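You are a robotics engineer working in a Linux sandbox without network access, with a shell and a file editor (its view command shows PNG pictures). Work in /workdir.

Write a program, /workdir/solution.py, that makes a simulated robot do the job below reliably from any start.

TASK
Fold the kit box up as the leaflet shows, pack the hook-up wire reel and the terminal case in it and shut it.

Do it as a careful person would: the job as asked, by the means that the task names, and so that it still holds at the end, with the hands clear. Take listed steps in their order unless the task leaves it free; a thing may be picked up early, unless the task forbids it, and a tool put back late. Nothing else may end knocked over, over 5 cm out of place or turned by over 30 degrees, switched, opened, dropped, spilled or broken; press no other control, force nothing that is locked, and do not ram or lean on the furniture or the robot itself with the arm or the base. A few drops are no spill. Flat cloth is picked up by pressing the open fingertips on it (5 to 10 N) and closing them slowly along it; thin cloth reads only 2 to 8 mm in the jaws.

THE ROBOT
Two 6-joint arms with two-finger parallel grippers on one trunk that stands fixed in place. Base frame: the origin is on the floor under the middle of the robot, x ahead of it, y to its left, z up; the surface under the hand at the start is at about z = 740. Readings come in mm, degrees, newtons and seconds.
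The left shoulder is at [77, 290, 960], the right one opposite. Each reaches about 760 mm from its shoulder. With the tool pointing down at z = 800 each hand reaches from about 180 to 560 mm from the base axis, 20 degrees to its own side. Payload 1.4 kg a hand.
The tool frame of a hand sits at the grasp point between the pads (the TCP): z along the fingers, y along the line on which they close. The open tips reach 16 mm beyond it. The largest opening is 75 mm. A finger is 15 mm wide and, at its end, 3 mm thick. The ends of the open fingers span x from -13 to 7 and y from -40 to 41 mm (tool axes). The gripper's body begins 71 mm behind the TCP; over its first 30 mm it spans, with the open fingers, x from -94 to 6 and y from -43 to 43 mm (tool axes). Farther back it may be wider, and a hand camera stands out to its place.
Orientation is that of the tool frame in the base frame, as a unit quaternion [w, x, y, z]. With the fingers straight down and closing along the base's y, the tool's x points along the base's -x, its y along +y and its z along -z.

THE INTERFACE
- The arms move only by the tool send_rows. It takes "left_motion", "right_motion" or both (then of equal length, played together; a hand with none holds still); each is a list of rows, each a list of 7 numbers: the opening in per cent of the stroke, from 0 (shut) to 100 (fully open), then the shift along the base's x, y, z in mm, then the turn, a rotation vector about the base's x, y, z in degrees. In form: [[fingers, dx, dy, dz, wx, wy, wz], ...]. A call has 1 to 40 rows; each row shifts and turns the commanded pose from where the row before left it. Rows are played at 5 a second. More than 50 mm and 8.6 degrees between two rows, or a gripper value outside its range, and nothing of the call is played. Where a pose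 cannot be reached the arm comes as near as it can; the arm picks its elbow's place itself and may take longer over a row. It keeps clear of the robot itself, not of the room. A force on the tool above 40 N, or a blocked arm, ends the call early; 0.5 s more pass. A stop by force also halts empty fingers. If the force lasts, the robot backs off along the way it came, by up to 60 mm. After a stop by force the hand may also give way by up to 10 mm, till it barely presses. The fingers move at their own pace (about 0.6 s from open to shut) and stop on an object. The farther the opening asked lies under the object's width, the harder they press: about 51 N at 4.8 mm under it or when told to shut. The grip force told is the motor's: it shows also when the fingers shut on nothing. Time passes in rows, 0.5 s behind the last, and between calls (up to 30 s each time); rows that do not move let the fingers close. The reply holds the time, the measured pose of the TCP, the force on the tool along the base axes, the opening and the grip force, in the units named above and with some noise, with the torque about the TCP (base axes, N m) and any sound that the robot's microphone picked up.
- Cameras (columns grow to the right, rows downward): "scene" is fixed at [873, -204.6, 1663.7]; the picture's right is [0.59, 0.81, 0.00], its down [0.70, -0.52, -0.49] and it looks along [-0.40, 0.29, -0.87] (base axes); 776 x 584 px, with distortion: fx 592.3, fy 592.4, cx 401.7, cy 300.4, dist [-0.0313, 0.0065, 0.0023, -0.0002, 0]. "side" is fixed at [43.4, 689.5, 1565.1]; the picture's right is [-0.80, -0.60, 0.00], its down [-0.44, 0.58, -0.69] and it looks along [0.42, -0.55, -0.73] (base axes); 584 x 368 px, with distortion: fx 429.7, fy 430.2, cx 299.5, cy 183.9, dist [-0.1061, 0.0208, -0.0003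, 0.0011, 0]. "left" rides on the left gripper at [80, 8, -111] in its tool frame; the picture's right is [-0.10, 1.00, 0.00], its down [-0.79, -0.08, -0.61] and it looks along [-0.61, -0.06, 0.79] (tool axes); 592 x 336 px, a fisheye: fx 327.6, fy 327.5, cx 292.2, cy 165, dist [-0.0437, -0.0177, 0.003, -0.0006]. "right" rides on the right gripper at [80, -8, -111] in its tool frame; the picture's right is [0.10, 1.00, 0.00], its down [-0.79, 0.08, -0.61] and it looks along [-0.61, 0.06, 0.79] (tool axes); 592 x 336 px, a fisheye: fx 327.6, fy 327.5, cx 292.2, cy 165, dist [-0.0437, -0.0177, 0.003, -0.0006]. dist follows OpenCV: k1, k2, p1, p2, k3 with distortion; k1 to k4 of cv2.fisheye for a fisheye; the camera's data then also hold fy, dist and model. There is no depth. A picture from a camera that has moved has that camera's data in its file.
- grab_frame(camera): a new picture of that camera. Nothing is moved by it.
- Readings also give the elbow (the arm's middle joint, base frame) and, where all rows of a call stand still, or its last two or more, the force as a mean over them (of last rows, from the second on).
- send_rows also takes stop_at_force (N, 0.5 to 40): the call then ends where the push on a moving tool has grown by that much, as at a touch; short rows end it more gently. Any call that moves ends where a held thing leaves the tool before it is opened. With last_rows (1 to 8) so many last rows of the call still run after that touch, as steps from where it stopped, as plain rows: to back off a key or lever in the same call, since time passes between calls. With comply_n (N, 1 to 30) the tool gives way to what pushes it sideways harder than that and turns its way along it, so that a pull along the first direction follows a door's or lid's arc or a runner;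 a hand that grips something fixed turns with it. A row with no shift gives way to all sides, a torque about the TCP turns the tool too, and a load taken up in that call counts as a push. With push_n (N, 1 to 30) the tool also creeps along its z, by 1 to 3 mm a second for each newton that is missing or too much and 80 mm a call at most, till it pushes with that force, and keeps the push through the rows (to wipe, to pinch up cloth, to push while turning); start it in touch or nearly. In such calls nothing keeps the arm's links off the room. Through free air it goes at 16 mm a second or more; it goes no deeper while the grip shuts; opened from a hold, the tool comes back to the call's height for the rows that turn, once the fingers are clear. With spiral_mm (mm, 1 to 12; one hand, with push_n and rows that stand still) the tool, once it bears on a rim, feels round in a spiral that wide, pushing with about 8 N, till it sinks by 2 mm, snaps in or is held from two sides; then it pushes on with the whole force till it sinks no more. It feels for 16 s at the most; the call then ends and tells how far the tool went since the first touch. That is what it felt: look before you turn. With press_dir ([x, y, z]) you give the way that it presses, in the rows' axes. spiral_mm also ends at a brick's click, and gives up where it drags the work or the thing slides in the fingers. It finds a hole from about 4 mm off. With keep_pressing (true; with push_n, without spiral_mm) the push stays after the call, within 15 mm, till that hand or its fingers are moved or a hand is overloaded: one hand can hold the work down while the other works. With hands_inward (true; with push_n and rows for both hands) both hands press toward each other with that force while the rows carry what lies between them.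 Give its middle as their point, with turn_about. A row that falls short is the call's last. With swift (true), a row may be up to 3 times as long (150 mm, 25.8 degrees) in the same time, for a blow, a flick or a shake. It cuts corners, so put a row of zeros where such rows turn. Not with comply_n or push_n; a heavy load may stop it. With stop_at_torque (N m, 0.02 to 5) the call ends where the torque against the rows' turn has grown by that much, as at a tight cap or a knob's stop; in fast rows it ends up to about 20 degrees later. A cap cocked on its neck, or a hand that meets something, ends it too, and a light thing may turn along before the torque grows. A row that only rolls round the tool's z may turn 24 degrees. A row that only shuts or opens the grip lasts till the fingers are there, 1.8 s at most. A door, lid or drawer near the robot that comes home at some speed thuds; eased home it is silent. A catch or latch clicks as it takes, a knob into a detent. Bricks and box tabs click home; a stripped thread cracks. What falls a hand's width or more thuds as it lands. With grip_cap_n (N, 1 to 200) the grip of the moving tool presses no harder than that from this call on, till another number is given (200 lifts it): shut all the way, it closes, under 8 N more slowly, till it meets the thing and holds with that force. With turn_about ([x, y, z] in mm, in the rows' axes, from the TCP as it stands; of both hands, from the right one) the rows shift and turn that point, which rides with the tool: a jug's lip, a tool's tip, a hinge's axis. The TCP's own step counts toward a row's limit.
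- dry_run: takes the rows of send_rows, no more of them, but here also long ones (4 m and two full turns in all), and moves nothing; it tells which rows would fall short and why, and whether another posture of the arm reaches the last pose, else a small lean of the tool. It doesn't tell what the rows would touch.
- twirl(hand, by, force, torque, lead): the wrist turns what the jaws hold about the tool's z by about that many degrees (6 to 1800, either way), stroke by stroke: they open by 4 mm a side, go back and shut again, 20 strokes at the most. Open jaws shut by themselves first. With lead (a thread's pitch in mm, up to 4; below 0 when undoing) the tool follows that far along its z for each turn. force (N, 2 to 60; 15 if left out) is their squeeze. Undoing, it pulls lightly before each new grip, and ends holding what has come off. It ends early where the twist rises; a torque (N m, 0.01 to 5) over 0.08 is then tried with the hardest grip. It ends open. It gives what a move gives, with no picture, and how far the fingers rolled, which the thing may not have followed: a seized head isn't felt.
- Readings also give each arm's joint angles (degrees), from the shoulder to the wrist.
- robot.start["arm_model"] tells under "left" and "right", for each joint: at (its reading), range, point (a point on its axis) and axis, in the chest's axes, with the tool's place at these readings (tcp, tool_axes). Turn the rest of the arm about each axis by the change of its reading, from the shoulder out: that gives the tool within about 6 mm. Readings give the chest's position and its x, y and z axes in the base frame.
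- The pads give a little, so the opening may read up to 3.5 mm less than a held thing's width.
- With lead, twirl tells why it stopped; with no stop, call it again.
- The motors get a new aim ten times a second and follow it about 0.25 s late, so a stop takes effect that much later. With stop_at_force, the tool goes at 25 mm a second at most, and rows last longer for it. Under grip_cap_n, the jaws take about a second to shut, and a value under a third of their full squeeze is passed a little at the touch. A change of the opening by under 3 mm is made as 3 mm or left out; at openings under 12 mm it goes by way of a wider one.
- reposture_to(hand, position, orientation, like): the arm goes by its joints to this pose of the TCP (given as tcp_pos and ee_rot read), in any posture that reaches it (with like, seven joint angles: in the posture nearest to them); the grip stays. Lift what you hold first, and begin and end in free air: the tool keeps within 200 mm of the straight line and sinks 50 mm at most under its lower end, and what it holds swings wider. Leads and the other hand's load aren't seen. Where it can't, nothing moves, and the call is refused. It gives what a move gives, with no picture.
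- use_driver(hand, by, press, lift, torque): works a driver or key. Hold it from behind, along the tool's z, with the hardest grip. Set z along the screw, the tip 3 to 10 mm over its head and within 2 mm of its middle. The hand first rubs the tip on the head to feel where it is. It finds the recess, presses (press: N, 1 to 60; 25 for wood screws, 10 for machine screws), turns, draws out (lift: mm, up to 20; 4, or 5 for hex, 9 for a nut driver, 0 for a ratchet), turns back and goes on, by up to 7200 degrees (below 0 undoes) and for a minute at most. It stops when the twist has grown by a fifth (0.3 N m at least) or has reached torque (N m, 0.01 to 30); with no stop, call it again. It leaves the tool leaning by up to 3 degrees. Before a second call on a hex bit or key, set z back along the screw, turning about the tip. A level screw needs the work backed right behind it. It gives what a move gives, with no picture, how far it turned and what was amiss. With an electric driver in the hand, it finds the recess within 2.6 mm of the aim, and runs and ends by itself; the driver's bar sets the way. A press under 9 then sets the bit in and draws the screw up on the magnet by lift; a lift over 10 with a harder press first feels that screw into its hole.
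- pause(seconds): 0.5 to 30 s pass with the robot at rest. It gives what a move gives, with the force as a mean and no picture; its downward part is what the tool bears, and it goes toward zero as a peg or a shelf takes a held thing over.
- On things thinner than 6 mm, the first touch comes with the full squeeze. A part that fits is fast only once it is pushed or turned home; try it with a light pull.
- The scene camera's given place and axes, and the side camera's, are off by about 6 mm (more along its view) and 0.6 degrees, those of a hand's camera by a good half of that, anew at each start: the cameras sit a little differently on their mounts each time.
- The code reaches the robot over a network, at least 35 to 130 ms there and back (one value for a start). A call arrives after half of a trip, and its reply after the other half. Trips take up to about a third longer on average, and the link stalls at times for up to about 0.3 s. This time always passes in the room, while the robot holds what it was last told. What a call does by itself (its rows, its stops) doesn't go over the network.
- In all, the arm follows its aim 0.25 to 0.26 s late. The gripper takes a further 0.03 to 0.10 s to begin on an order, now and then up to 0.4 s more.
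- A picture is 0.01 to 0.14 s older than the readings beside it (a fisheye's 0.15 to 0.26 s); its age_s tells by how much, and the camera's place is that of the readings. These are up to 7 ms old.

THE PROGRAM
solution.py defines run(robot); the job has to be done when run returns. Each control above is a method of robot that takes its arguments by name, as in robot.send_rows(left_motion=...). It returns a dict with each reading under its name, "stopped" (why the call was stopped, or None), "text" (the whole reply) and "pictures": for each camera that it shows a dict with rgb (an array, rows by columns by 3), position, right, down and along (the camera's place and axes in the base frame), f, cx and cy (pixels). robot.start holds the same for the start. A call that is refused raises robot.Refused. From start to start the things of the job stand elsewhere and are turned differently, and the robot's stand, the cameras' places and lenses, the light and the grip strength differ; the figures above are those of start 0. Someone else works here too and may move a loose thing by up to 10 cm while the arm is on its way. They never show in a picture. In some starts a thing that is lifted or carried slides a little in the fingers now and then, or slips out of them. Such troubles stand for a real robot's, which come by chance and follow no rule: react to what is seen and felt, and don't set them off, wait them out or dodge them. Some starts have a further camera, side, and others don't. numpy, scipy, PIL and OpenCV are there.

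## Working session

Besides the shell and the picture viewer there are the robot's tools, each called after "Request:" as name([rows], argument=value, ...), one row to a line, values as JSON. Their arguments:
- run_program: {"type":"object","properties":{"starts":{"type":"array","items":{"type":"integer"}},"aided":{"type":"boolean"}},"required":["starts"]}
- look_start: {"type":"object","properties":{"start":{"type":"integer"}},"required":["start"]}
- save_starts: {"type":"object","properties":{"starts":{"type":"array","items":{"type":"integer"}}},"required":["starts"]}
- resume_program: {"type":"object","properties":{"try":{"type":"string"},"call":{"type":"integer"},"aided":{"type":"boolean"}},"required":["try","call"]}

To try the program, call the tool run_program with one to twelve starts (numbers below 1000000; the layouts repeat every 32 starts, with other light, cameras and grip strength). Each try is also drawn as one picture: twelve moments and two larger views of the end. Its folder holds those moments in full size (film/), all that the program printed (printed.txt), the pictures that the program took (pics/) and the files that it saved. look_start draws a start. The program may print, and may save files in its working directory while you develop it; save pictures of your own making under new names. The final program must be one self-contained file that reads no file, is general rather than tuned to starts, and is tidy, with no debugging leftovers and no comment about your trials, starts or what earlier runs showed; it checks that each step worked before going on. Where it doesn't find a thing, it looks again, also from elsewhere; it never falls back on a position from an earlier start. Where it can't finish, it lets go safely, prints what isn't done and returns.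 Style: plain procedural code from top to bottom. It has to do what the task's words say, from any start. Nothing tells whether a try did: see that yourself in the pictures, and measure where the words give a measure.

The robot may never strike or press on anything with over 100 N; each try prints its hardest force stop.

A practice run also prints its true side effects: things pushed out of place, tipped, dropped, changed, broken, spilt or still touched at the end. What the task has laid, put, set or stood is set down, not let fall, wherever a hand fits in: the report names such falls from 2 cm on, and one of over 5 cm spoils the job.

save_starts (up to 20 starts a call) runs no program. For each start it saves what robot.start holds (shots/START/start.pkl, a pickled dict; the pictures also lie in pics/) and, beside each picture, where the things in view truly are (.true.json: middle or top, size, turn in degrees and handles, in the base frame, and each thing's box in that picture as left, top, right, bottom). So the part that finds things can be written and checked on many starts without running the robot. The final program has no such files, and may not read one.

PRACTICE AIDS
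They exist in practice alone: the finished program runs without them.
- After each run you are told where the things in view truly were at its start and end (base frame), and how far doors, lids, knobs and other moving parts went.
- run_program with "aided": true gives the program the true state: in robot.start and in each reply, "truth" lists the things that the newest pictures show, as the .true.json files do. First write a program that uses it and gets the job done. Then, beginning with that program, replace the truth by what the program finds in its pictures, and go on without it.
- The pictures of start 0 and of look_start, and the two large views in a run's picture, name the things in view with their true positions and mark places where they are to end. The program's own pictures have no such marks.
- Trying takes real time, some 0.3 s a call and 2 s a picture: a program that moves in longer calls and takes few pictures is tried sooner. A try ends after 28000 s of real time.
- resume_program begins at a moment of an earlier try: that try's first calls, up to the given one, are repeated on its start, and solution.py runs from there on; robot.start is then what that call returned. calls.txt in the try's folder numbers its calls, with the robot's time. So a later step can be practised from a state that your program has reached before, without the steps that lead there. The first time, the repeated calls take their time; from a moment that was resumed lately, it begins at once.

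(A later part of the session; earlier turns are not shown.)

```bash
cd /workdir && cat core.py
```

```text
from types import SimpleNamespace

import cv2
import numpy as np
from scipy.spatial.transform import Rotation

S = SimpleNamespace()
LEFT, RIGHT = 1, -1
NAME = {LEFT: "left", RIGHT: "right"}
TABLE = 740.0
RAD = np.pi / 180


class GiveUp(Exception):
    pass


# ---------------------------------------------------------------- geometry

def vec(*a):
    return np.array(a, float)


def unit(a):
    return np.asarray(a, float) / np.linalg.norm(a)


def turn(degrees):
    return Rotation.from_rotvec(np.asarray(degrees, float) * RAD).as_matrix()


def turn_of(R):
    return Rotation.from_matrix(R).as_rotvec() / RAD


def rx(a):
    return turn([a, 0, 0])


def ry(a):
    return turn([0, a, 0])


def rz(a):
    return turn([0, 0, a])


def cos(a):
    return np.cos(a * RAD)


def sin(a):
    return np.sin(a * RAD)


DOWN = np.diag([-1.0, 1.0, -1.0])
TIP = vec(0, 0, 16)
APEX = vec(5.3, 39.4, 16)

# ---------------------------------------------------------------- the blank


def mirrored(outline):
    return [(u, -v) for u, v in outline[::-1]]


def whole(half):
    return half + mirrored(half)


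SIDE = [(63.3, 81.5), (63.3, 129.4), (-63.3, 129.4), (-63.3, 81.5)]
FRONT_EAR = [(-63.3, 127.4), (-103, 127.4), (-122.3, 117.4), (-122.3, 84.2), (-63.3, 84.2)]
BACK_EAR = [(63.3, 84.2), (118.8, 84.2), (118.8, 117), (99, 127.4), (63.3, 127.4)]
WING = [(231, 77), (216.3, 116.9), (166, 116.9), (143, 105.2), (127.6, 92.7), (120.2, 77)]
INNER = [(-121.5, 78), (-166, 75.4), (-166, 62), (-169, 61), (-169, 29), (-166, 28)]
SLOT = [(-62.2, 26.2), (-62.2, 62.8), (-57.6, 62.8), (-57.6, 26.2)]
# panel: parent, point on the crease, axis of the crease, outline, numbers of its cut edges
PANELS = {
    "base": (None, (0, 0), (1, 0), whole([(66.6, 81.5), (-66.6, 81.5)]), []),
    "left side": ("base", (0, 81.5), (1, 0), SIDE, [1]),
    "right side": ("base", (0, -81.5), (-1, 0), mirrored(SIDE), [1]),
    "left front ear": ("left side", (-63.3, 0), (0, 1), FRONT_EAR, [0, 1, 2, 3]),
    "right front ear": ("right side", (-63.3, 0), (0, 1), mirrored(FRONT_EAR), [0, 1, 2, 3]),
    "left back ear": ("left side", (63.3, 0), (0, -1), BACK_EAR, [0, 1, 2, 3]),
    "right back ear": ("right side", (63.3, 0), (0, -1), mirrored(BACK_EAR), [0, 1, 2, 3]),
    "front wall": ("base", (-66.6, 0), (0, 1), whole([(-66.6, 82), (-114.6, 82)]), [0, 2]),
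    "wall top": ("front wall", (-114.6, 0), (0, 1), whole([(-114.6, 78), (-121.5, 78)]), [0, 2]),
    "inner wall": ("wall top", (-121.5, 0), (0, 1), whole(INNER), [0, 1, 3, 5, 7, 9, 10]),
    "back wall": ("base", (66.6, 0), (0, -1), whole([(114.5, 81), (66.6, 81)]), [0, 2]),
    "lid": ("back wall", (114.5, 0), (0, -1), whole([(237.6, 77), (114.5, 77)]), []),
    "left lid wing": ("lid", (0, 77), (1, 0), WING, [0, 1, 2, 3, 4]),
    "right lid wing": ("lid", (0, -77), (-1, 0), mirrored(WING), [0, 1, 2, 3, 4]),
    "lid flap": ("lid", (237.6, 0), (0, -1), whole([(277.5, 61), (237.6, 72)]), [0, 2, 3]),
}
PARTS = list(PANELS)


def edge_samples():
    """Points along the cut edges: panel, u, v and the edge's direction."""
    rows = []
    for k, (_, _, _, outline, cut) in enumerate(PANELS.values()):
        edges = [(outline[i], outline[(i + 1) % len(outline)]) for i in cut]
        if k == 0:
            edges = [(s[i], s[(i + 1) % 4]) for s in (SLOT, mirrored(SLOT)) for i in range(4)]
        for a, b in edges:
            a, d = vec(*a), vec(*b) - a
            length = np.linalg.norm(d)
            n = max(1, int((length - 2) / 4))
            rows += [[k, *(a + unit(d) * (1 + (length - 2) * (i + 0.5) / n)), *unit(d)] for i in range(n)]
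    return np.array(rows)


def half_planes(outline):
    p = cv2.convexHull(np.float32(outline))[:, 0]
    d = np.roll(p, -1, 0) - p
    n = np.c_[d[:, 1], -d[:, 0]] / np.linalg.norm(d, axis=1)[:, None]
    return np.c_[n, (n * p).sum(1)]


def creases_above(part):
    return [] if part == "base" else [part] + creases_above(PANELS[part][0])


SAMPLES = edge_samples()
OWNER = SAMPLES[:, 0].astype(int)
HULLS = [half_planes(p[3]) for p in PANELS.values()]
CARRIES = np.array([[a in creases_above(b) for a in PARTS] for b in PARTS])
CREASE_AT = np.array([[*p[1], 0.0] for p in PANELS.values()])
CREASE_AXIS = np.array([[*p[2], 0.0] for p in PANELS.values()])


def panel_frames(angles):
    """Rotation and origin of every panel in the box's frame."""
    folds = turn(CREASE_AXIS * angles[:, None])
    Rs, ts = [np.eye(3)], [vec(0, 0, 1.5)]
    for k in range(1, len(PARTS)):
        up = PARTS.index(PANELS[PARTS[k]][0])
        ts.append(ts[up] + Rs[up] @ (CREASE_AT[k] - folds[k] @ CREASE_AT[k]))
        Rs.append(Rs[up] @ folds[k])
    return np.array(Rs), np.array(ts)


# ---------------------------------------------------------------- what is believed
# One Kalman state: for each arm its joint offsets, its stand's shift and its camera's
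# mount; then the box's place and turn; then the angle of every crease.

ARM = {LEFT: 0, RIGHT: 15}
BOX = slice(30, 33)
FOLD = slice(33, 33 + len(PARTS))
ARM_SPREAD = [0.7, 0.7, 0.7, 3, 3, 3, 8, 8, 8, 2.5, 2.5, 2.5, 0.35, 0.35, 0.35]


def fold(part):
    return S.x[FOLD][PARTS.index(part)]


def believe(index, value, spread):
    S.x[index] = value
    S.P[index, :] = S.P[:, index] = 0
    S.P[index, index] = spread ** 2


def expect(part, angle, spread):
    believe(FOLD.start + PARTS.index(part), angle, spread)


def doubt_box(mm, degrees):
    S.P[BOX, BOX] += np.diag([mm, mm, degrees]) ** 2


def box_frame(x=None):
    cx, cy, yaw = (S.x if x is None else x)[BOX]
    return vec(cx, cy, TABLE), rz(yaw)


# ---------------------------------------------------------------- the arms

JOINTS = [0, 1, 3, 4, 5, 6]
STIFFNESS = vec(70, 70, 70, 10, 11, 10) * RAD
FLEX = vec(0.15, 0.05, 0.02, 0.75, 0, 0)
FRICTION = vec(0.25, 0.85, 0.5, 0.42, 0.41, 0.45)
BACKLASH = vec(0.17, 0, 0, 0, 0, 0)


def joint_frames(h, q):
    """TCP, tool axes, and each joint's point and axis, for joint angles in degrees."""
    arm = S.arm[h]
    R, t, points, axes = np.eye(3), np.zeros(3), [], []
    for point, axis, Q in zip(arm.points, arm.axes, turn(arm.axes * (q - arm.at)[:, None])):
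        points.append(R @ point + t)
        axes.append(R @ axis)
        t, R = t + R @ (point - Q @ point), R @ Q
    return R @ arm.tcp + t, R @ arm.tool, np.array(points), np.array(axes)


def forward(h, q):
    """Pose of the point between the fingertips, and its Jacobian (mm and degrees by degrees)."""
    p, R, points, axes = joint_frames(h, q)
    p = p + R @ TIP
    return p, R, np.vstack([np.cross(axes, p - points).T * RAD, axes.T])


def inverse(h, p, R, q):
    """Joint angles near q for a pose of the fingertips, and how far they miss it."""
    scale = vec(1, 1, 1, 5, 5, 5)
    for _ in range(30):
        p0, R0, J = forward(h, q)
        miss = np.r_[p - p0, turn_of(R @ R0.T)] * scale
        if np.abs(miss).max() < 0.005:
            break
        J = J * scale[:, None]
        step = np.linalg.solve(J.T @ J + 0.002 * np.eye(6), J.T @ miss)
        q = q + step * min(1, 20 / np.abs(step).max())
    return q, np.linalg.norm(miss)


def read_pose(h):
    w, x, y, z = S.reply[NAME[h] + "_ee_rot"]
    R = Rotation.from_quat([x, y, z, w]).as_matrix()
    return vec(*S.reply[NAME[h] + "_tcp_pos"]) + R @ TIP, R


def read_joints(h):
    return inverse(h, *read_pose(h), vec(*S.reply[NAME[h] + "_joint angles"])[JOINTS])[0]


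def true_pose(h, q, x=None):
    """Where the fingertips really are when the motors read q."""
    x = (S.x if x is None else x)[ARM[h]:]
    p, R, _ = forward(h, q + x[:6] - S.arm[h].slack)
    return p + x[6:9], R


def width_of(h):
    return S.reply[NAME[h] + "_gripper_width"]


def take_readings(h):
    """Makes the measured pose the wanted one, as the robot does after a stop."""
    arm = S.arm[h]
    arm.q, arm.sent = read_joints(h), read_pose(h)
    arm.wrench, arm.slack = np.zeros(6), np.zeros(6)


def set_up(robot):
    S.robot, S.reply, S.arm = robot, robot.start, {}
    S.x = np.zeros(FOLD.stop)
    S.P = np.diag(np.r_[ARM_SPREAD, ARM_SPREAD, 10, 10, 3, np.full(len(PARTS), 0.01)] ** 2)
    chest = vec(*robot.start["chest position"])
    for h, name in NAME.items():
        model = robot.start["arm_model"][name]
        axes = np.array(model["axis"])[JOINTS]
        S.arm[h] = SimpleNamespace(
            at=vec(*model["at"])[JOINTS], range=np.array(model["range"])[JOINTS],
            points=np.array(model["point"])[JOINTS] + chest, axes=axes / np.linalg.norm(axes, axis=1)[:, None],
            tcp=vec(*model["tcp"]) + chest, tool=Rotation.from_matrix(np.array(model["tool_axes"]).T).as_matrix(),
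            width=min(75.0, width_of(h)), heading=np.zeros(6), seen_at=np.zeros(6))
        take_readings(h)


def way(point, R, width, force=(0, 0, 0), finger=0, torque=(0, 0, 0), side=LEFT, frame=None):
    """A waypoint, given in the box's frame and mirrored for side=RIGHT.

    point is the middle between the fingertips, or the tip of finger +1 or -1; force acts there."""
    origin, B = frame or box_frame()
    M = np.diag([1.0, side, 1.0])
    lever = R @ vec(0, finger * width / 2, 0)
    torque = np.cross(lever / 1000, force) + torque
    return (origin + B @ M @ (point - lever), B @ M @ R @ M, width,
            np.r_[B @ M @ force, side * B @ M @ torque])


ROOM = (np.zeros(3), np.eye(3))


def here(h):
    arm = S.arm[h]
    return (*true_pose(h, arm.q), arm.width, arm.wrench)


def rows_to(h, p, R, width, wrench):
    """Rows that aim the soft joints past a pose by their friction and by the load they are to bear."""
    arm, x = S.arm[h], S.x[ARM[h]:]
    before = arm.q + x[:6] - arm.slack
    q, miss = inverse(h, p - x[6:9], R, before)
    if miss > 2 or np.any(q - x[:6] < arm.range[:, 0] - 3) or np.any(q - x[:6] > arm.range[:, 1] + 3):
        raise GiveUp(f"the {NAME[h]} hand can't reach {p.round()}")
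    J = forward(h, q)[2]
    torque = J[:3].T @ wrench[:3] / RAD / 1000 + J[3:].T @ wrench[3:]
    arm.heading = np.clip(arm.heading + (q - before) / 0.1, -1, 1)
    arm.slack = FLEX * torque + BACKLASH * np.tanh((torque + 0.3 * arm.heading) / 0.1)
    arm.q, arm.width, arm.wrench = q - x[:6] + arm.slack, width, wrench
    p, R, _ = forward(h, arm.q + FRICTION * arm.heading + torque / STIFFNESS)
    shift = p - R @ TIP - (arm.sent[0] - arm.sent[1] @ TIP)
    row = np.r_[width / 0.75, shift, turn_of(R @ arm.sent[1].T)]
    arm.sent = p, R
    return row


def move(paths, speed=25, spin=6, ramp=4, rest=0, **options):
    """Moves one hand or both along waypoints; speed, spin and ramp are mm, degrees and N a row."""
    rows = {h: [] for h in paths}
    for goals in zip(*paths.values()):
        legs = {h: (here(h), goal) for h, goal in zip(paths, goals)}
        n = max(int(np.ceil(max(np.linalg.norm(b[0] - a[0]) / speed, np.linalg.norm(turn_of(b[1] @ a[1].T)) / spin,
                                np.linalg.norm(b[3][:3] - a[3][:3]) / ramp, 1e-3))) for a, b in legs.values())
        for t in np.arange(1, n + 1) / n:
            step = {h: rows_to(h, a[0] + (b[0] - a[0]) * t, turn(turn_of(b[1] @ a[1].T) * t) @ a[1],
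                               a[2] + (b[2] - a[2]) * t, a[3] + (b[3] - a[3]) * t) for h, (a, b) in legs.items()}
            parts = 1 + int(max(max(np.linalg.norm(r[1:4]) / 48, np.linalg.norm(r[4:]) / 8.3) for r in step.values()))
            for h, r in step.items():
                rows[h] += [[float(np.clip(r[0], 0, 100)), *(r[1:] / parts).tolist()]] * parts
    for h in paths:
        rows[h] += [rows[h][-1][:1] + [0.0] * 6] * rest
    for first in range(0, len(next(iter(rows.values()))), 40):
        S.reply = S.robot.send_rows(**{NAME[h] + "_motion": r[first:first + 40] for h, r in rows.items()}, **options)
        if S.reply["stopped"]:
            for h in paths:
                take_readings(h)
            return False
    return True


def lag(h):
    """How far the fingertips are from where they are wanted, in the box's frame."""
    return box_frame()[1].T @ (true_pose(h, read_joints(h))[0] - here(h)[0])


# ---------------------------------------------------------------- seeing

def lens(cam, X):
    x, y, z = X[..., 0], X[..., 1], X[..., 2]
    k = cam["dist"]
    if cam["model"] == "fisheye":
        r = np.hypot(x, y) + 1e-9
        th = np.minimum(np.arctan2(r, z), 1.4)
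        d = th * np.polyval([k[3], k[2], k[1], k[0], 1], th * th) / r
        a, b = x * d, y * d
    else:
        x, y = x / z, y / z
        r2 = x * x + y * y
        s = np.polyval([k[4], k[1], k[0], 1], r2)
        a = x * s + 2 * k[2] * x * y + k[3] * (r2 + 2 * x * x)
        b = y * s + k[2] * (r2 + 2 * y * y) + 2 * k[3] * x * y
    return np.stack([cam["f"] * a + cam["cx"], cam["fy"] * b + cam["cy"]], -1)


def picture(source):
    """A new picture of a hand's camera or of a fixed one."""
    name = NAME.get(source, source)
    cam = dict(S.robot.grab_frame(camera=name)["pictures"][name], hand=source if source in NAME else None)
    cam["eye"] = vec(*cam["position"])
    cam["axes"] = Rotation.from_matrix(np.array([cam["right"], cam["down"], cam["along"]]).T).as_matrix()
    cam["soft"] = cv2.GaussianBlur(cam["rgb"].astype(np.float32), (0, 0), 0.7)
    if cam["hand"]:
        p, R = read_pose(source)
        cam.update(q=read_joints(source), mount=(R.T @ (cam["eye"] - p), R.T @ cam["axes"]), width=width_of(source))
    return cam


def mount_of(cam, x):
    x = x[ARM[cam["hand"]]:]
    return cam["mount"][0] + x[9:12], turn(x[12:15]) @ cam["mount"][1]


def camera_in_room(cam, x):
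    if not cam["hand"]:
        return cam["eye"], cam["axes"]
    p, R = true_pose(cam["hand"], cam["q"], x)
    eye, axes = mount_of(cam, x)
    return p + R @ eye, R @ axes


def camera_in_box(cam, x):
    (origin, B), (eye, axes) = box_frame(x), camera_in_room(cam, x)
    return B.T @ (eye - origin), B.T @ axes


def find_fingertips(cam):
    """Fixes a hand camera's mount by the two open fingertips, seen against the card."""
    def predict(x):
        eye, axes = mount_of(cam, x)
        return lens(cam, (np.array([APEX * [1, -1, 1], APEX]) - TIP - eye) @ axes).ravel()

    seen = []
    for px in predict(S.x).reshape(2, 2):
        x0, y0 = np.int32(px) - [35, 28]
        light = cv2.resize(cam["soft"][y0:y0 + 70, x0:x0 + 70].max(2), None, fx=4, fy=4)
        dark, bright = np.percentile(light[180:], 8), np.median(light[:100])
        _, labels, stats, _ = cv2.connectedComponentsWithStats(np.uint8(light < (dark + bright) / 2))
        if bright < 1.7 * dark or len(stats) < 2:
            return False
        ys, xs = np.nonzero(labels == 1 + np.argmax(stats[1:, 4]))
        top = ys < ys.min() + 12
        seen += [x0 + xs[top].mean() / 4 - 0.375, y0 + ys[top].mean() / 4 - 0.375]
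    miss = seen - predict(S.x)
    H = np.array([predict(S.x + 0.1 * e) - predict(S.x) for e in np.eye(len(S.x))]).T / 0.1
    spread = H @ S.P @ H.T + 0.8 ** 2 * np.eye(4)
    if miss @ np.linalg.solve(spread, miss) > 25:
        return False
    gain = S.P @ H.T @ np.linalg.inv(spread)
    S.x, S.P = S.x + gain @ miss, S.P - gain @ H @ S.P
    return True


def covered(Rs, ts, eye, P, own):
    """Which points have another panel in front of them, and which have one behind them."""
    front, behind = np.zeros(len(P), bool), np.zeros(len(P), bool)
    for k, hull in enumerate(HULLS):
        e = Rs[k].T @ (eye - ts[k])
        D = (P - ts[k]) @ Rs[k] - e
        t = (np.sign(e[2]) * 1.5 - e[2]) / np.where(abs(D[:, 2]) < 1e-6, 1e-6, D[:, 2])
        hit = (((e[:2] + D[:, :2] * t[:, None]) @ hull[:, :2].T - hull[:, 2]).max(1) < 0.5) & (own != k) & (t > 0)
        front |= hit & (t < 0.99)
        behind |= hit & (t > 1.01)
    return front, behind


def edges_in_view(cam, eye, axes, angles):
    """The edge samples that a camera should show, with their pixels and outward normals."""
    Rs, ts = panel_frames(angles)
    R = Rs[OWNER]
    face = np.sign(((eye - ts[OWNER]) * R[:, :, 2]).sum(1))
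    local = np.c_[SAMPLES[:, 1:3], 1.5 * face]
    P = np.einsum("nij,nj->ni", R, local) + ts[OWNER]
    along = np.einsum("nij,nj->ni", R[:, :, :2], SAMPLES[:, 3:5])
    px = lens(cam, (P - eye) @ axes)
    d = lens(cam, (P + along - eye) @ axes) - px
    out = lens(cam, (P + np.cross(along, R[:, :, 2]) - eye) @ axes) - px
    normal = np.c_[d[:, 1], -d[:, 0]] / (np.linalg.norm(d, axis=1)[:, None] + 1e-9)
    normal *= np.sign((normal * out).sum(1))[:, None]
    sight = (eye - P) / np.linalg.norm(eye - P, axis=1)[:, None]
    front, behind = covered(Rs, ts, eye, P, OWNER)
    ok = ~front & np.all((px > 3) & (px < vec(*cam["rgb"].shape[1::-1]) - 4), axis=1)
    ok &= (abs((sight * R[:, :, 2]).sum(1)) > 0.15) & (((P - eye) @ axes)[:, 2] > 20)
    return SimpleNamespace(owner=OWNER[ok], local=local[ok], px=px[ok], normal=normal[ok], on_card=behind[ok])


def seek_edges(cam, view, reach):
    """Searches along each normal for the card's edge; gives where it is and whether it was found."""
    steps = np.arange(-reach - 5, reach + 6)
    X = np.float32(view.px[:, None] + view.normal[:, None] * steps[None, :, None])
    across = np.float32(view.normal[:, ::-1] * [1, -1])[:, None]
    red, green, blue = np.moveaxis(sum(
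        cv2.remap(cam["soft"], X + across * j, None, cv2.INTER_LINEAR, borderMode=cv2.BORDER_REPLICATE)
        for j in (-1, 0, 1)) / 3, 2, 0)
    warm = (red - blue) / (red + blue + 10)
    card = (warm > 0.11) & (warm < 0.5) & (green > blue) & (green > 0.66 * red) & (red > 45)
    finger = (warm < 0.11) & (warm > -0.07) & (red + green + blue < 200)
    tone = red - 0.4 * blue

    def at(A, j):
        return A[:, 5 + j:len(steps) - 5 + j]

    drop = (at(tone, -1) - at(tone, 1)) / (at(tone, -3) + 15)
    drop = np.where(view.on_card[:, None], np.maximum(drop, -0.7 * drop), drop)
    drop = drop * (at(card, -3) & ~(at(finger, 3) & at(finger, 5)))
    best = np.argmax(drop * np.exp(-0.5 * (steps[5:-5] / (0.9 * reach)) ** 2), 1)
    i, j = np.arange(len(best)), np.clip(best, 1, 2 * reach - 1)
    a, b, c = drop[i, j - 1], drop[i, j], drop[i, j + 1]
    offset = j - reach + np.clip(0.5 * (a - c) / np.minimum(a - 2 * b + c, -1e-6), -1, 1)
    return view.px + view.normal * offset[:, None], (b > 0.12) & (best == j)


def fit_box(cam, reaches=(12, 8, 5, 3, 3), wobble=1.0):
    """Fits the box's edges in a picture. Gives the new state, its covariance and the edges that match."""
    n = len(S.x)
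    prior = np.zeros((n + 6, n + 6))
    prior[:n, :n] = S.P
    prior[n:, n:] = np.diag(np.repeat([0.4, 0.08] if cam["hand"] else [6, 0.6], 3) * wobble) ** 2
    weight0, x0 = np.linalg.inv(prior), np.r_[S.x, np.zeros(6)]

    def camera(x):
        eye, axes = camera_in_box(cam, x)
        return eye + x[n:n + 3], turn(x[n + 3:]) @ axes

    x, moves = x0.copy(), np.zeros((6, n + 6))
    eye, axes = camera(x)
    for i in [*range(FOLD.start), *range(n, n + 6)]:
        e, a = camera(x + 0.01 * np.eye(n + 6)[i])
        moves[:, i] = np.r_[e - eye, turn_of(a @ axes.T)] / 0.01
    for reach in reaches:
        view = edges_in_view(cam, *camera(x), x[FOLD])
        if len(view.px) < 10:
            return S.x, S.P, view.owner[:0], view.owner
        seen, found = seek_edges(cam, view, reach)
        for _ in range(4):
            (eye, axes), (Rs, ts) = camera(x), panel_frames(x[FOLD])
            P = np.einsum("nij,nj->ni", Rs[view.owner], view.local) + ts[view.owner]
            px = lens(cam, (P - eye) @ axes)
            miss = ((seen - px) * view.normal).sum(1)
            G = np.stack([((lens(cam, (P + 0.1 * e - eye) @ axes) - px) * view.normal).sum(1) for e in np.eye(3)], 1) / 0.1
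            H = -np.c_[G, np.cross(P - eye, G) * RAD] @ moves
            pivots, hinges = np.einsum("kij,kj->ki", Rs, CREASE_AT) + ts, np.einsum("kij,kj->ki", Rs, CREASE_AXIS)
            H[:, FOLD] = (np.cross(P[:, None] - pivots, G[:, None]) * hinges).sum(2) * CARRIES[view.owner] * RAD
            w = found / (1 + (miss / (reach / 4)) ** 2) / (0.4 * reach) ** 2
            weight = weight0 + H.T @ (H * w[:, None])
            x = x + np.linalg.solve(weight, H.T @ (w * miss) + weight0 @ (x0 - x))
    cam["fitted"] = camera(x)
    return x[:n], np.linalg.inv(weight)[:n, :n], view.owner[found & (abs(miss) < 1.5)], view.owner


def look(h, reaches=(12, 8, 5, 3, 3)):
    """Takes a picture with a hand's camera and corrects the state by it."""
    cam, arm, first = picture(h), S.arm[h], ARM[h]
    drift = np.minimum(abs(cam["q"] - arm.seen_at), 40) * vec(0.001, 0.001, 0.001, 0.004, 0.004, 0.004)
    S.P[first:first + 6, first:first + 6] += np.diag(drift ** 2)
    arm.seen_at = cam["q"]
    S.x, S.P, cam["matched"], cam["expected"] = fit_box(cam, reaches, 1 + np.linalg.norm(arm.wrench[:3]) / 4)
    return cam
```

```bash
cd /workdir && cat task.py && cat dev.py && cat solution.py && cat last.sh
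```

```text
from core import *

BENCH = vec(360, 0, 0)
WIDE = (30, 20, 12, 8, 5, 3, 3)
SPRING = 20


def part(side, name):
    return f"{NAME[side]} {name}"


def lean(out=0, back=0, roll=0):
    """Tool axes for the left hand: its top leans out to its own side and back toward the robot,
    and its body is rolled toward the other hand."""
    return rx(-out) @ ry(-back) @ rz(-roll) @ DOWN


def corner_drop(R, width=0):
    """How far the lowest corner of the fingertips lies under their middle."""
    return 5.5 * abs(R[2, 0]) + (width / 2 + 3) * abs(R[2, 1])


def park(h):
    return way(vec(280, 300, 930), DOWN, 75, side=h, frame=ROOM)


def raised(h, mm):
    p, R, width, _ = here(h)
    return p + [0, 0, mm], R, width, np.zeros(6)


def relax(h):
    """A waypoint where the hand really is, without any push."""
    return (*true_pose(h, read_joints(h)), S.arm[h].width, np.zeros(6))


def survey():
    for h in (LEFT, RIGHT):
        move({-h: [park(-h)], h: [way(vec(0, 0, 150), lean(back=10), 75, side=h)]}, speed=35, rest=1)
        find_fingertips(look(h, WIDE))
        for p, R in (((-30, 40, 90), lean(20, 0, 80)), ((20, -10, 70), lean(0, 25, -20)), ((-40, 0, 70), lean(25, 10, 30))):
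            move({h: [way(vec(*p), R, 75, side=h)]}, speed=35, spin=8, rest=1)
            find_fingertips(look(h))


def centre_blank():
    """Slides the blank under two fingertips to where both hands reach all of it."""
    def finger(h, spot, height, force=(0, 0, 0)):
        away = spot - S.arm[h].points[0]
        R = rz(np.arctan2(away[1], away[0]) / RAD) @ lean(back=22)
        return way(spot + [0, 0, height + corner_drop(R)], R, 0, force, frame=ROOM)

    for _ in range(14):
        (origin, B), off = box_frame(), BENCH - S.x[BOX]
        if np.linalg.norm(off[:2]) < 6 and abs(off[2]) < 2:
            return
        grips = {h: vec(-35, 85 * h, 3) for h in NAME}
        spots = {h: origin + B @ g for h, g in grips.items()}
        needs = {h: vec(*BENCH[:2], TABLE) + rz(BENCH[2]) @ g - spots[h] for h, g in grips.items()}
        share = min(1, 35 / max(np.linalg.norm(d) for d in needs.values()))
        off = off * share
        shifts = {h: origin + [*off[:2], 0] + rz(off[2]) @ B @ g - spots[h] for h, g in grips.items()}
        ends = {h: spots[h] + shifts[h] * 1.45 for h in NAME}
        pull = {h: 3.5 * shifts[h] / (np.linalg.norm(shifts[h]) + 2) - [0, 0, 6] for h in NAME}
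        move({h: [finger(h, spots[h], 60), finger(h, spots[h], 10)] for h in NAME})
        move({h: [finger(h, spots[h], 0), finger(h, spots[h], 0, pull[h]), finger(h, ends[h], 0, pull[h]),
                  finger(h, ends[h], 0)] for h in NAME}, speed=6)
        move({h: [finger(h, ends[h], 90)] for h in NAME}, rest=1)
        S.x[BOX] += off
        doubt_box(8, 3)
        look(LEFT, WIDE)
        look(RIGHT)
    raise GiveUp("the blank doesn't slide into reach")


def press_base(h, u=0, v=3, force=18):
    """Holds the base down with the shut fingertips."""
    R = lean(out=25)
    spot = vec(u, v, 3 + corner_drop(R))
    move({h: [way(spot + [0, 0, 80], R, 0, side=h), way(spot + [0, 0, 10], R, 0, side=h)]})
    move({h: [way(spot, R, 0, side=h), way(spot, R, 0, (0, 0, -force), side=h)]}, speed=5)


def lift_off(h):
    p, R, width, _ = here(h)
    move({h: [(p, R, width, np.zeros(6)), raised(h, 90)]})


def on_side(angle, r):
    """A point on the outer face of the left side, and the directions along it and across it."""
    radial, normal = vec(0, cos(angle), sin(angle)), vec(0, -sin(angle), cos(angle))
    return vec(0, 81.5, 1.5) + r * radial - 1.5 * normal, radial, normal


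def prise_side(h):
    """Lifts a flat side by the friction of one pad on its edge, till its crease takes a set."""
    R = lean(out=8)

    def pad(angle, push=0, lift=0, gap=0, height=0):
        point, radial, normal = on_side(angle, 48 + gap)
        return way(point + [0, 0, height], R, 40, lift * normal - push * radial, finger=1, side=h)

    move({h: [pad(0, gap=8, height=70), pad(0, gap=8, height=14)]}, rest=1)
    look(h)
    move({h: [pad(0, 0, -2.5, gap=8), pad(0, 1, -2.5), pad(0, 11.5, -2), pad(7, 11.5, 2), pad(14, 11.5, 4), pad(21, 11.5, 6),
              pad(27, 11.5, 6), pad(33, 10.5, 6), pad(15, 4, 0), pad(12, gap=12)]}, speed=5)
    expect(part(h, "side"), 12, 6)
    move({h: [pad(12, gap=12, height=30)]}, rest=1)
    look(h, WIDE)


def bend_side(h, goal):
    """Bends a side that stands clear of the table over to an angle."""
    R, start = lean(out=25), fold(part(h, "side"))
    slant = R[:, 2]
    depth = min(10, (on_side(start, 48)[0][2] - 2) / -slant[2])

    def pad(angle, load, gap=0):
        point, radial, normal = on_side(angle, 48)
        point = point + slant * depth if angle < 65 else on_side(angle, 48 - depth)[0]
        force = 0.29 * load * (normal - radial * max(0, 1 / np.tan((angle + 40) * RAD))) / (0.048 if angle < 65 else 0.04)
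        return way(point + [0, gap, 0], R, 40, force, finger=1, side=h)

    move({h: [pad(start, 0, gap=15)]}, speed=10)
    arc = np.linspace(start, goal, int((goal - start) / 8) + 2)
    move({h: [pad(a, min(1, (a - start) / SPRING)) for a in arc]}, speed=7, rest=1)
    probe("over")
    move({h: [pad(goal - SPRING, 0), pad(goal - SPRING, 0, gap=15)]}, speed=8)
    expect(part(h, "side"), goal - SPRING, 6)


def view_side(h):
    move({h: [way(vec(0, 110, 80), lean(out=35, roll=80), 75, side=h)]}, spin=8, rest=1)
    doubt_box(2, 1)
    look(h, WIDE)


def fold_sides():
    for h in (LEFT, RIGHT):
        move({h: [way(vec(0, 130, 110), lean(out=8), 40, side=h)]})
        press_base(-h)
        prise_side(h)
        bend_side(h, 108)
        view_side(h)
        lift_off(-h)


def push_ear(h, end, goal):
    """Swings the ear at the front (end=-1) or back (end=1) of a side inward."""
    R = lean(out=37, roll=90)
    name = part(h, "front ear" if end < 0 else "back ear")
    start, side = fold(name), fold(part(h, "side"))
    hinge = on_side(side, 33)[0] + [63.3 * end, -1.5, 0]

    def tip(angle, load, gap=0, height=0):
        radial, normal = vec(end * cos(angle), -sin(angle), 0), vec(-end * sin(angle), -cos(angle), 0)
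        thick = 1.5 + 5.5 * abs(cos(angle)) + 7 * abs(sin(angle))
        return way(hinge + 42 * radial - (thick + gap) * normal + [0, 0, height], R, 0, 2.4 * load * normal, side=h)

    move({h: [tip(start, 0, 12, 50), tip(start, 0, 12)]}, speed=15)
    arc = np.linspace(start, goal, int((goal - start) / 10) + 2)
    move({h: [tip(a, min(1, (a - start) / SPRING)) for a in arc]}, speed=8, rest=1)
    probe("over")
    move({h: [tip(goal - SPRING, 0, 8), tip(goal - SPRING, 0, 8, 50)]}, speed=12, rest=1)
    expect(name, goal - SPRING, 6)


def fold_ears():
    for h in (RIGHT, LEFT):
        move({h: [way(vec(0, 130, 110), lean(out=37, roll=90), 0, side=h)]})
        press_base(-h, force=12)
        for end in (-1, 1):
            push_ear(h, end, 105)
        view_side(h)
        lift_off(-h)


def probe(tag):
    pass
"""dev harness: logging, checkpoints, truth"""
import pickle,os,sys,time,traceback,copy
import numpy as np, cv2
import core
from core import *
np.set_printoptions(precision=1,suppress=True,linewidth=250)
D=SimpleNamespace(n=0,truth={},tn={},cams=[],t0=time.time())
def say(*a):
    with open('out.txt','a') as f: print(*a,file=f)
class Proxy:
    def __init__(s,r): s.r=r; s.start=r.start; s.Refused=r.Refused
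    def __getattr__(s,k):
        f=getattr(s.r,k)
        def g(**kw):
            r=f(**kw); D.n+=1
            for t in r.get('truth',[]) if k=='grab_frame' else []: D.truth[t['name']]=t; D.tn[t['name']]=D.n
            if k!='grab_frame':
                extra=[l[:260] for l in r['text'].split('\n') if not l.startswith(('time','left_','right_','chest','left joints','right joints','stops so far'))]
                if extra: say(f'[{D.n}] !!',extra)
            return r
        return g
def short(p): return ''.join(w[0] for w in p.split())
def tangles(since=0):
    return {n[8:]:t['now'] for n,t in D.truth.items() if 'now' in t and D.tn[n]>=since}
def tbox():
    b=D.truth['kit box']; return np.array([*b['centre'][:2],b['yaw']+90])
def truth(*cams,tag=''):
    n0=D.n+1
    for c in cams or ('scene',): keep(core.picture(c),tag)
    b=D.truth.get('kit box',{})
    say(f'[{D.n}]   T {tag} box',b.get('centre'),b.get('yaw',0)+90,'tilt',b.get('tilt'),'' if D.tn.get('kit box',0)>=n0 else 'OLD',' '.join(f'{short(k)}={v}' for k,v in sorted(tangles(n0).items()) if abs(v)>0.5))
def keep(cam,tag):
    c={k:v for k,v in cam.items() if k not in('soft','rgb')}
    D.cams.append(dict(n=D.n,tag=tag,cam=c,x=S.x.copy(),P=S.P.copy(),slack={h:a.slack.copy() for h,a in S.arm.items()},ang=tangles(D.n),truth={k:v for k,v in D.truth.items() if D.tn[k]==D.n},reply={k:v for k,v in S.reply.items() if k not in('pictures','truth','text','arm_model')}))
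def show(tag,*hs):
    o=f'[{D.n}] {tag}'; c,B=box_frame()
    for h in hs:
        p,R=true_pose(h,read_joints(h))
        o+=f' {NAME[h][0]}: tip{B.T@(p-c)} lag{lag(h)} r{B.T@turn_of(R@here(h)[1].T)} F{B.T@np.array(S.reply[NAME[h]+"_contact_force"])} w{width_of(h)}'
    say(o)
def use_truth(box=False):
    for p,a in tangles().items(): expect(p,a,0.5)
    if box:
        for i,v in enumerate(tbox()): believe(30+i,v,0.7)
def checkpoint(name):
    st={k:v for k,v in vars(S).items() if k not in('robot','reply')}
    st['reply']={k:v for k,v in S.reply.items() if k not in('pictures','truth')}
    pickle.dump((D.n,st,D.truth,D.tn),open(f'ck_{name}.pkl','wb')); say(f'== checkpoint {name} call {D.n} t={S.reply["time"]} cpu={time.process_time():.0f}')
def run_steps(robot,steps,resume=None,stop=None):
    robot=Proxy(robot); names=[f.__name__ for f in steps]; first=0
    if resume:
        run,name=resume[:2]; D.n,st,D.truth,D.tn=pickle.load(open(f'/workdir/runs/{run}/ck_{name}.pkl','rb')); vars(S).update(st); S.robot=robot
        first=names.index(resume[2]) if len(resume)>2 else names.index(name)+1
    else:
        set_up(robot)
        for t in robot.start.get('truth',[]): D.truth[t['name']]=t; D.tn[t['name']]=0
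    try:
        for f in steps[first:]:
            f(); checkpoint(f.__name__)
            if f.__name__==stop: break
    except Exception: say(traceback.format_exc()[-900:])
    pickle.dump((D.cams,S.arm),open('cams.pkl','wb'))
def draw(cam,eye,axes,angles,s=2):
    im=cv2.resize(cam['rgb'][...,::-1],None,fx=s,fy=s,interpolation=cv2.INTER_CUBIC)
    for p in edges_in_view(cam,eye,axes,angles).px: cv2.circle(im,tuple(np.int32((p+.5)*s*16-8)),18,(0,0,255),-1,shift=4)
    return im
def hook(task):
    """logs every look; with D.fix the true crease angles replace the seen ones"""
    def lk(h,*a,**kw):
        x0,P0=S.x.copy(),S.P.copy(); cam=core.look(h,*a,**kw); keep(cam,'look'); D.cams[-1].update(x0=x0,P0=P0)
        T=tangles(D.n); sd=np.sqrt(np.diag(S.P))[FOLD]
        o=' '.join(f'{short(p)}={fold(p):.0f}~{sd[k]:.0f}/{T.get(p,"?")}' for k,p in enumerate(PARTS) if sd[k]>0.6 or abs(fold(p)-T.get(p,fold(p)))>1 or np.sqrt(np.diag(P0))[FOLD][k]>2)
        say(f'[{D.n}]   look {NAME[h][0]} {len(cam["matched"])}/{len(cam["expected"])} box',S.x[BOX],'err',S.x[BOX]-tbox() if D.tn.get('kit box')==D.n else '',o)
        if D.fix:
            for p,a in T.items():
                if abs(fold(p)-a)>1: expect(p,a,0.5)
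        return cam
    def probe(tag): show(tag,LEFT,RIGHT); truth('scene',tag=tag)
    task.look=lk; task.probe=probe
D.fix=True
import sys; sys.path.insert(0,'/workdir')
from dev import *
import task
hook(task)
def seed(): use_truth(True)
def run(robot):
    run_steps(robot,[seed,task.survey,task.centre_blank,task.fold_sides,task.fold_ears])
#!/bin/bash
d=/workdir/runs/$(ls /workdir/runs | tail -1); echo $d; cut -c1-${1:-330} $d/out.txt
```

```bash
cd /workdir && cat fake.py && cat clear.py && ls . runs
```

```text
"""offline check of reach and clearance: python3 fake.py first_step [last_step]"""
import sys,pickle,traceback,os
import core,task,clear
from core import *
np.set_printoptions(precision=0,suppress=True,linewidth=200)
class Fake:
    start=pickle.load(open('/workdir/shots/0/start.pkl','rb'))
    def send_rows(s,**kw): return s.start
LOG=[]; CM={}
def install(verbose=True,offs=None):
    set_up(Fake()); S.x[BOX]=task.BENCH
    if offs is not None: S.x[:30]=offs
    core.read_joints=task.read_joints=lambda h: S.arm[h].q
    task.look=lambda *a,**k: None; task.find_fingertips=lambda c: True
    for h in NAME: CM[h]=S.arm[h].q
    rows0,move0=core.rows_to,core.move
    def rows(h,*a):
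        r=rows0(h,*a); CM[h]=inverse(h,*S.arm[h].sent,S.arm[h].q)[0]; LOG.append((h,dict(CM),{k:(S.arm[k].q.copy(),S.arm[k].width) for k in NAME})); return r
    def move(paths,**kw):
        LOG.clear(); fr=sys._getframe(1); r=move0(paths,**kw); g=(999,); lim=(999,); low=(999,); box=(999,)
        o,B=box_frame(); Rs,ts=panel_frames(S.x[FOLD])
        for h,cm,tr in LOG[::-2]:
            C={k:clear.cloud(k,cm[k],tr[k][1]) for k in NAME}; g=min(g,clear.gap(C[1],C[-1]))
            m=np.minimum(cm[h]-S.arm[h].range[:,0],S.arm[h].range[:,1]-cm[h]); lim=min(lim,(round(m.min()),NAME[h][0],int(m.argmin())+1))
            T=clear.cloud(h,tr[h][0],tr[h][1]); T=T[T[:,4]>0]; z=T[:,2]-T[:,3]-TABLE; low=min(low,(round(z.min()),clear.PART[int(T[z.argmin(),4])]))
            X=(T[:,:3]-o)@B
            for k,H in enumerate(HULLS):
                L=(X-ts[k])@Rs[k]; d=np.hypot(np.maximum((L[:,:2]@H[:,:2].T-H[:,2]).max(1),0),L[:,2])-T[:,3]-1.5
                box=min(box,(round(d.min()),clear.PART[int(T[d.argmin(),4])],PARTS[k]))
        if verbose=='all' or g[0]<45 or lim[0]<15 or low[0]<25 or box[0]<12: print(f'{fr.f_code.co_name}:{fr.f_lineno} gap',g,'lim',lim,'low',low,'box',box)
        return r
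    core.rows_to=rows; task.move=move
STATE={'fold_ears':{'side':88},'roll_front':{'side':88,'ear':85},'raise_back':{'side':90,'front ear':90,'back ear':85,'front wall':90,'wall top':90,'inner wall':90}}
def preset(d):
    for k,a in d.items():
        for p in PARTS:
            if p==k or (p.endswith(k) and k in('side','ear','front ear','back ear','wing')): expect(p,a,1)
if __name__=='__main__':
    install('all' if os.environ.get('V') else True); preset(STATE.get(sys.argv[1],{}))
    task.move({h:[task.park(h)] for h in NAME})
    for n in sys.argv[1:]: getattr(task,n)()
from core import *
from scipy.spatial import cKDTree
def grid(x,y,z,s=8):
    g=[np.linspace(a,b,max(2,int((b-a)/s)+1)) for a,b in (x,y,z)]; P=np.stack(np.meshgrid(*g),-1).reshape(-1,3)
    on=np.any([np.isclose(P[:,i],a)|np.isclose(P[:,i],b) for i,(a,b) in enumerate((x,y,z))],0); return P[on]
def finger(w):
    P=[]
    for d in np.arange(0,88,4.):
        lo=max(-94,-5.5-0.76*d); th=3+0.28*d
        for x in np.linspace(lo,6,max(2,int((6-lo)/6))):
            t=3+(th-3)*min(1,(x-lo)/25)
            for sg in (1,-1): P+=[(x,sg*w/2,16-d),(x,sg*min(w/2+t,max(43,w/2+12)),16-d)]
    return np.array(P)
BODY=grid((-94,6),(-43,43),(-101,-71))
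def cloud(h,q,w,pose=None):
    t,R,P,A=joint_frames(h,q)
    L=[(finger(w),0,0),(BODY,0,1),(np.array([(-44,0,z) for z in (-115,-130,-150)]),33,2),(np.array([(80,8*h,-111)])+np.outer([0,8],[.61,0,-.79]),20,3),(np.linspace((0,0,-140),(80,8*h,-125),10),6,4)]
    out=[np.c_[X@R.T+t,np.full(len(X),r),np.full(len(X),k)] for X,r,k in L]
    for a,b,r,k in ((P[5],P[4],36,5),(P[4],P[3],38,6),(P[3],P[2],36,7)):
        X=np.linspace(a,b,8 if k<7 else 20); out.append(np.c_[X,np.full(len(X),r),np.full(len(X),k)])
    for i,k in ((3,6),(4,5)):
        X=P[i]+np.outer([-15,15],A[i]); out.append(np.c_[X,np.full(2,36),np.full(2,k)])
    return np.vstack(out)
PART=['finger','body','motor','cam','stick','w5','w4','fore']
def gap(A,B):
    best=(1e9,)
    for k in np.unique(B[:,4]):
        b=B[B[:,4]==k]; d,_=cKDTree(b[:,:3]).query(A[:,:3]); d=d-A[:,3]-b[0,3]; i=d.argmin()
        best=min(best,(round(d[i]),PART[int(A[i,4])],PART[int(k)]))
    return best
if __name__=='__main__':
    import pickle,re,collections
    G=collections.defaultdict(list)
    for run,n in (('014',37),('015',15)):
        out,S.arm=pickle.load(open(f'runs/{run}_start0/dry.pkl','rb'))
        for P,t in out:
            if 'other arm' not in t: continue
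            k=int(re.search(r'row (\d+)',t).group(1)); C={}
            for h in NAME:
                (a,b,e),w=P[h]; C[h]=cloud(h,inverse(h,b[0]+(e[0]-b[0])*(k-2.4)/n,b[1],S.arm[h].q)[0],w)
            g=gap(C[1],C[-1]); G[tuple(sorted(g[1:]))].append(g[0])
    for k,v in sorted(G.items()): print(k,len(v),np.percentile(v,[0,25,50,75,100]))
.:
__pycache__
c1.py
cam.py
clear.py
core.py
dev.py
exp1.py
fake.py
kin.py
last.sh
lib.py
mont.py
old
pics
poses.json
runs
shots
solution.py
start0
t1.py
task.py
v
vis.py

runs:
003_start4
004_start0
005_start0
006_start0
007_start0
008_start0
009_start0
010_start0
010_start19
011_start0
012_start0
013_start0
014_start0
015_start0
016_start0
017_start0
```

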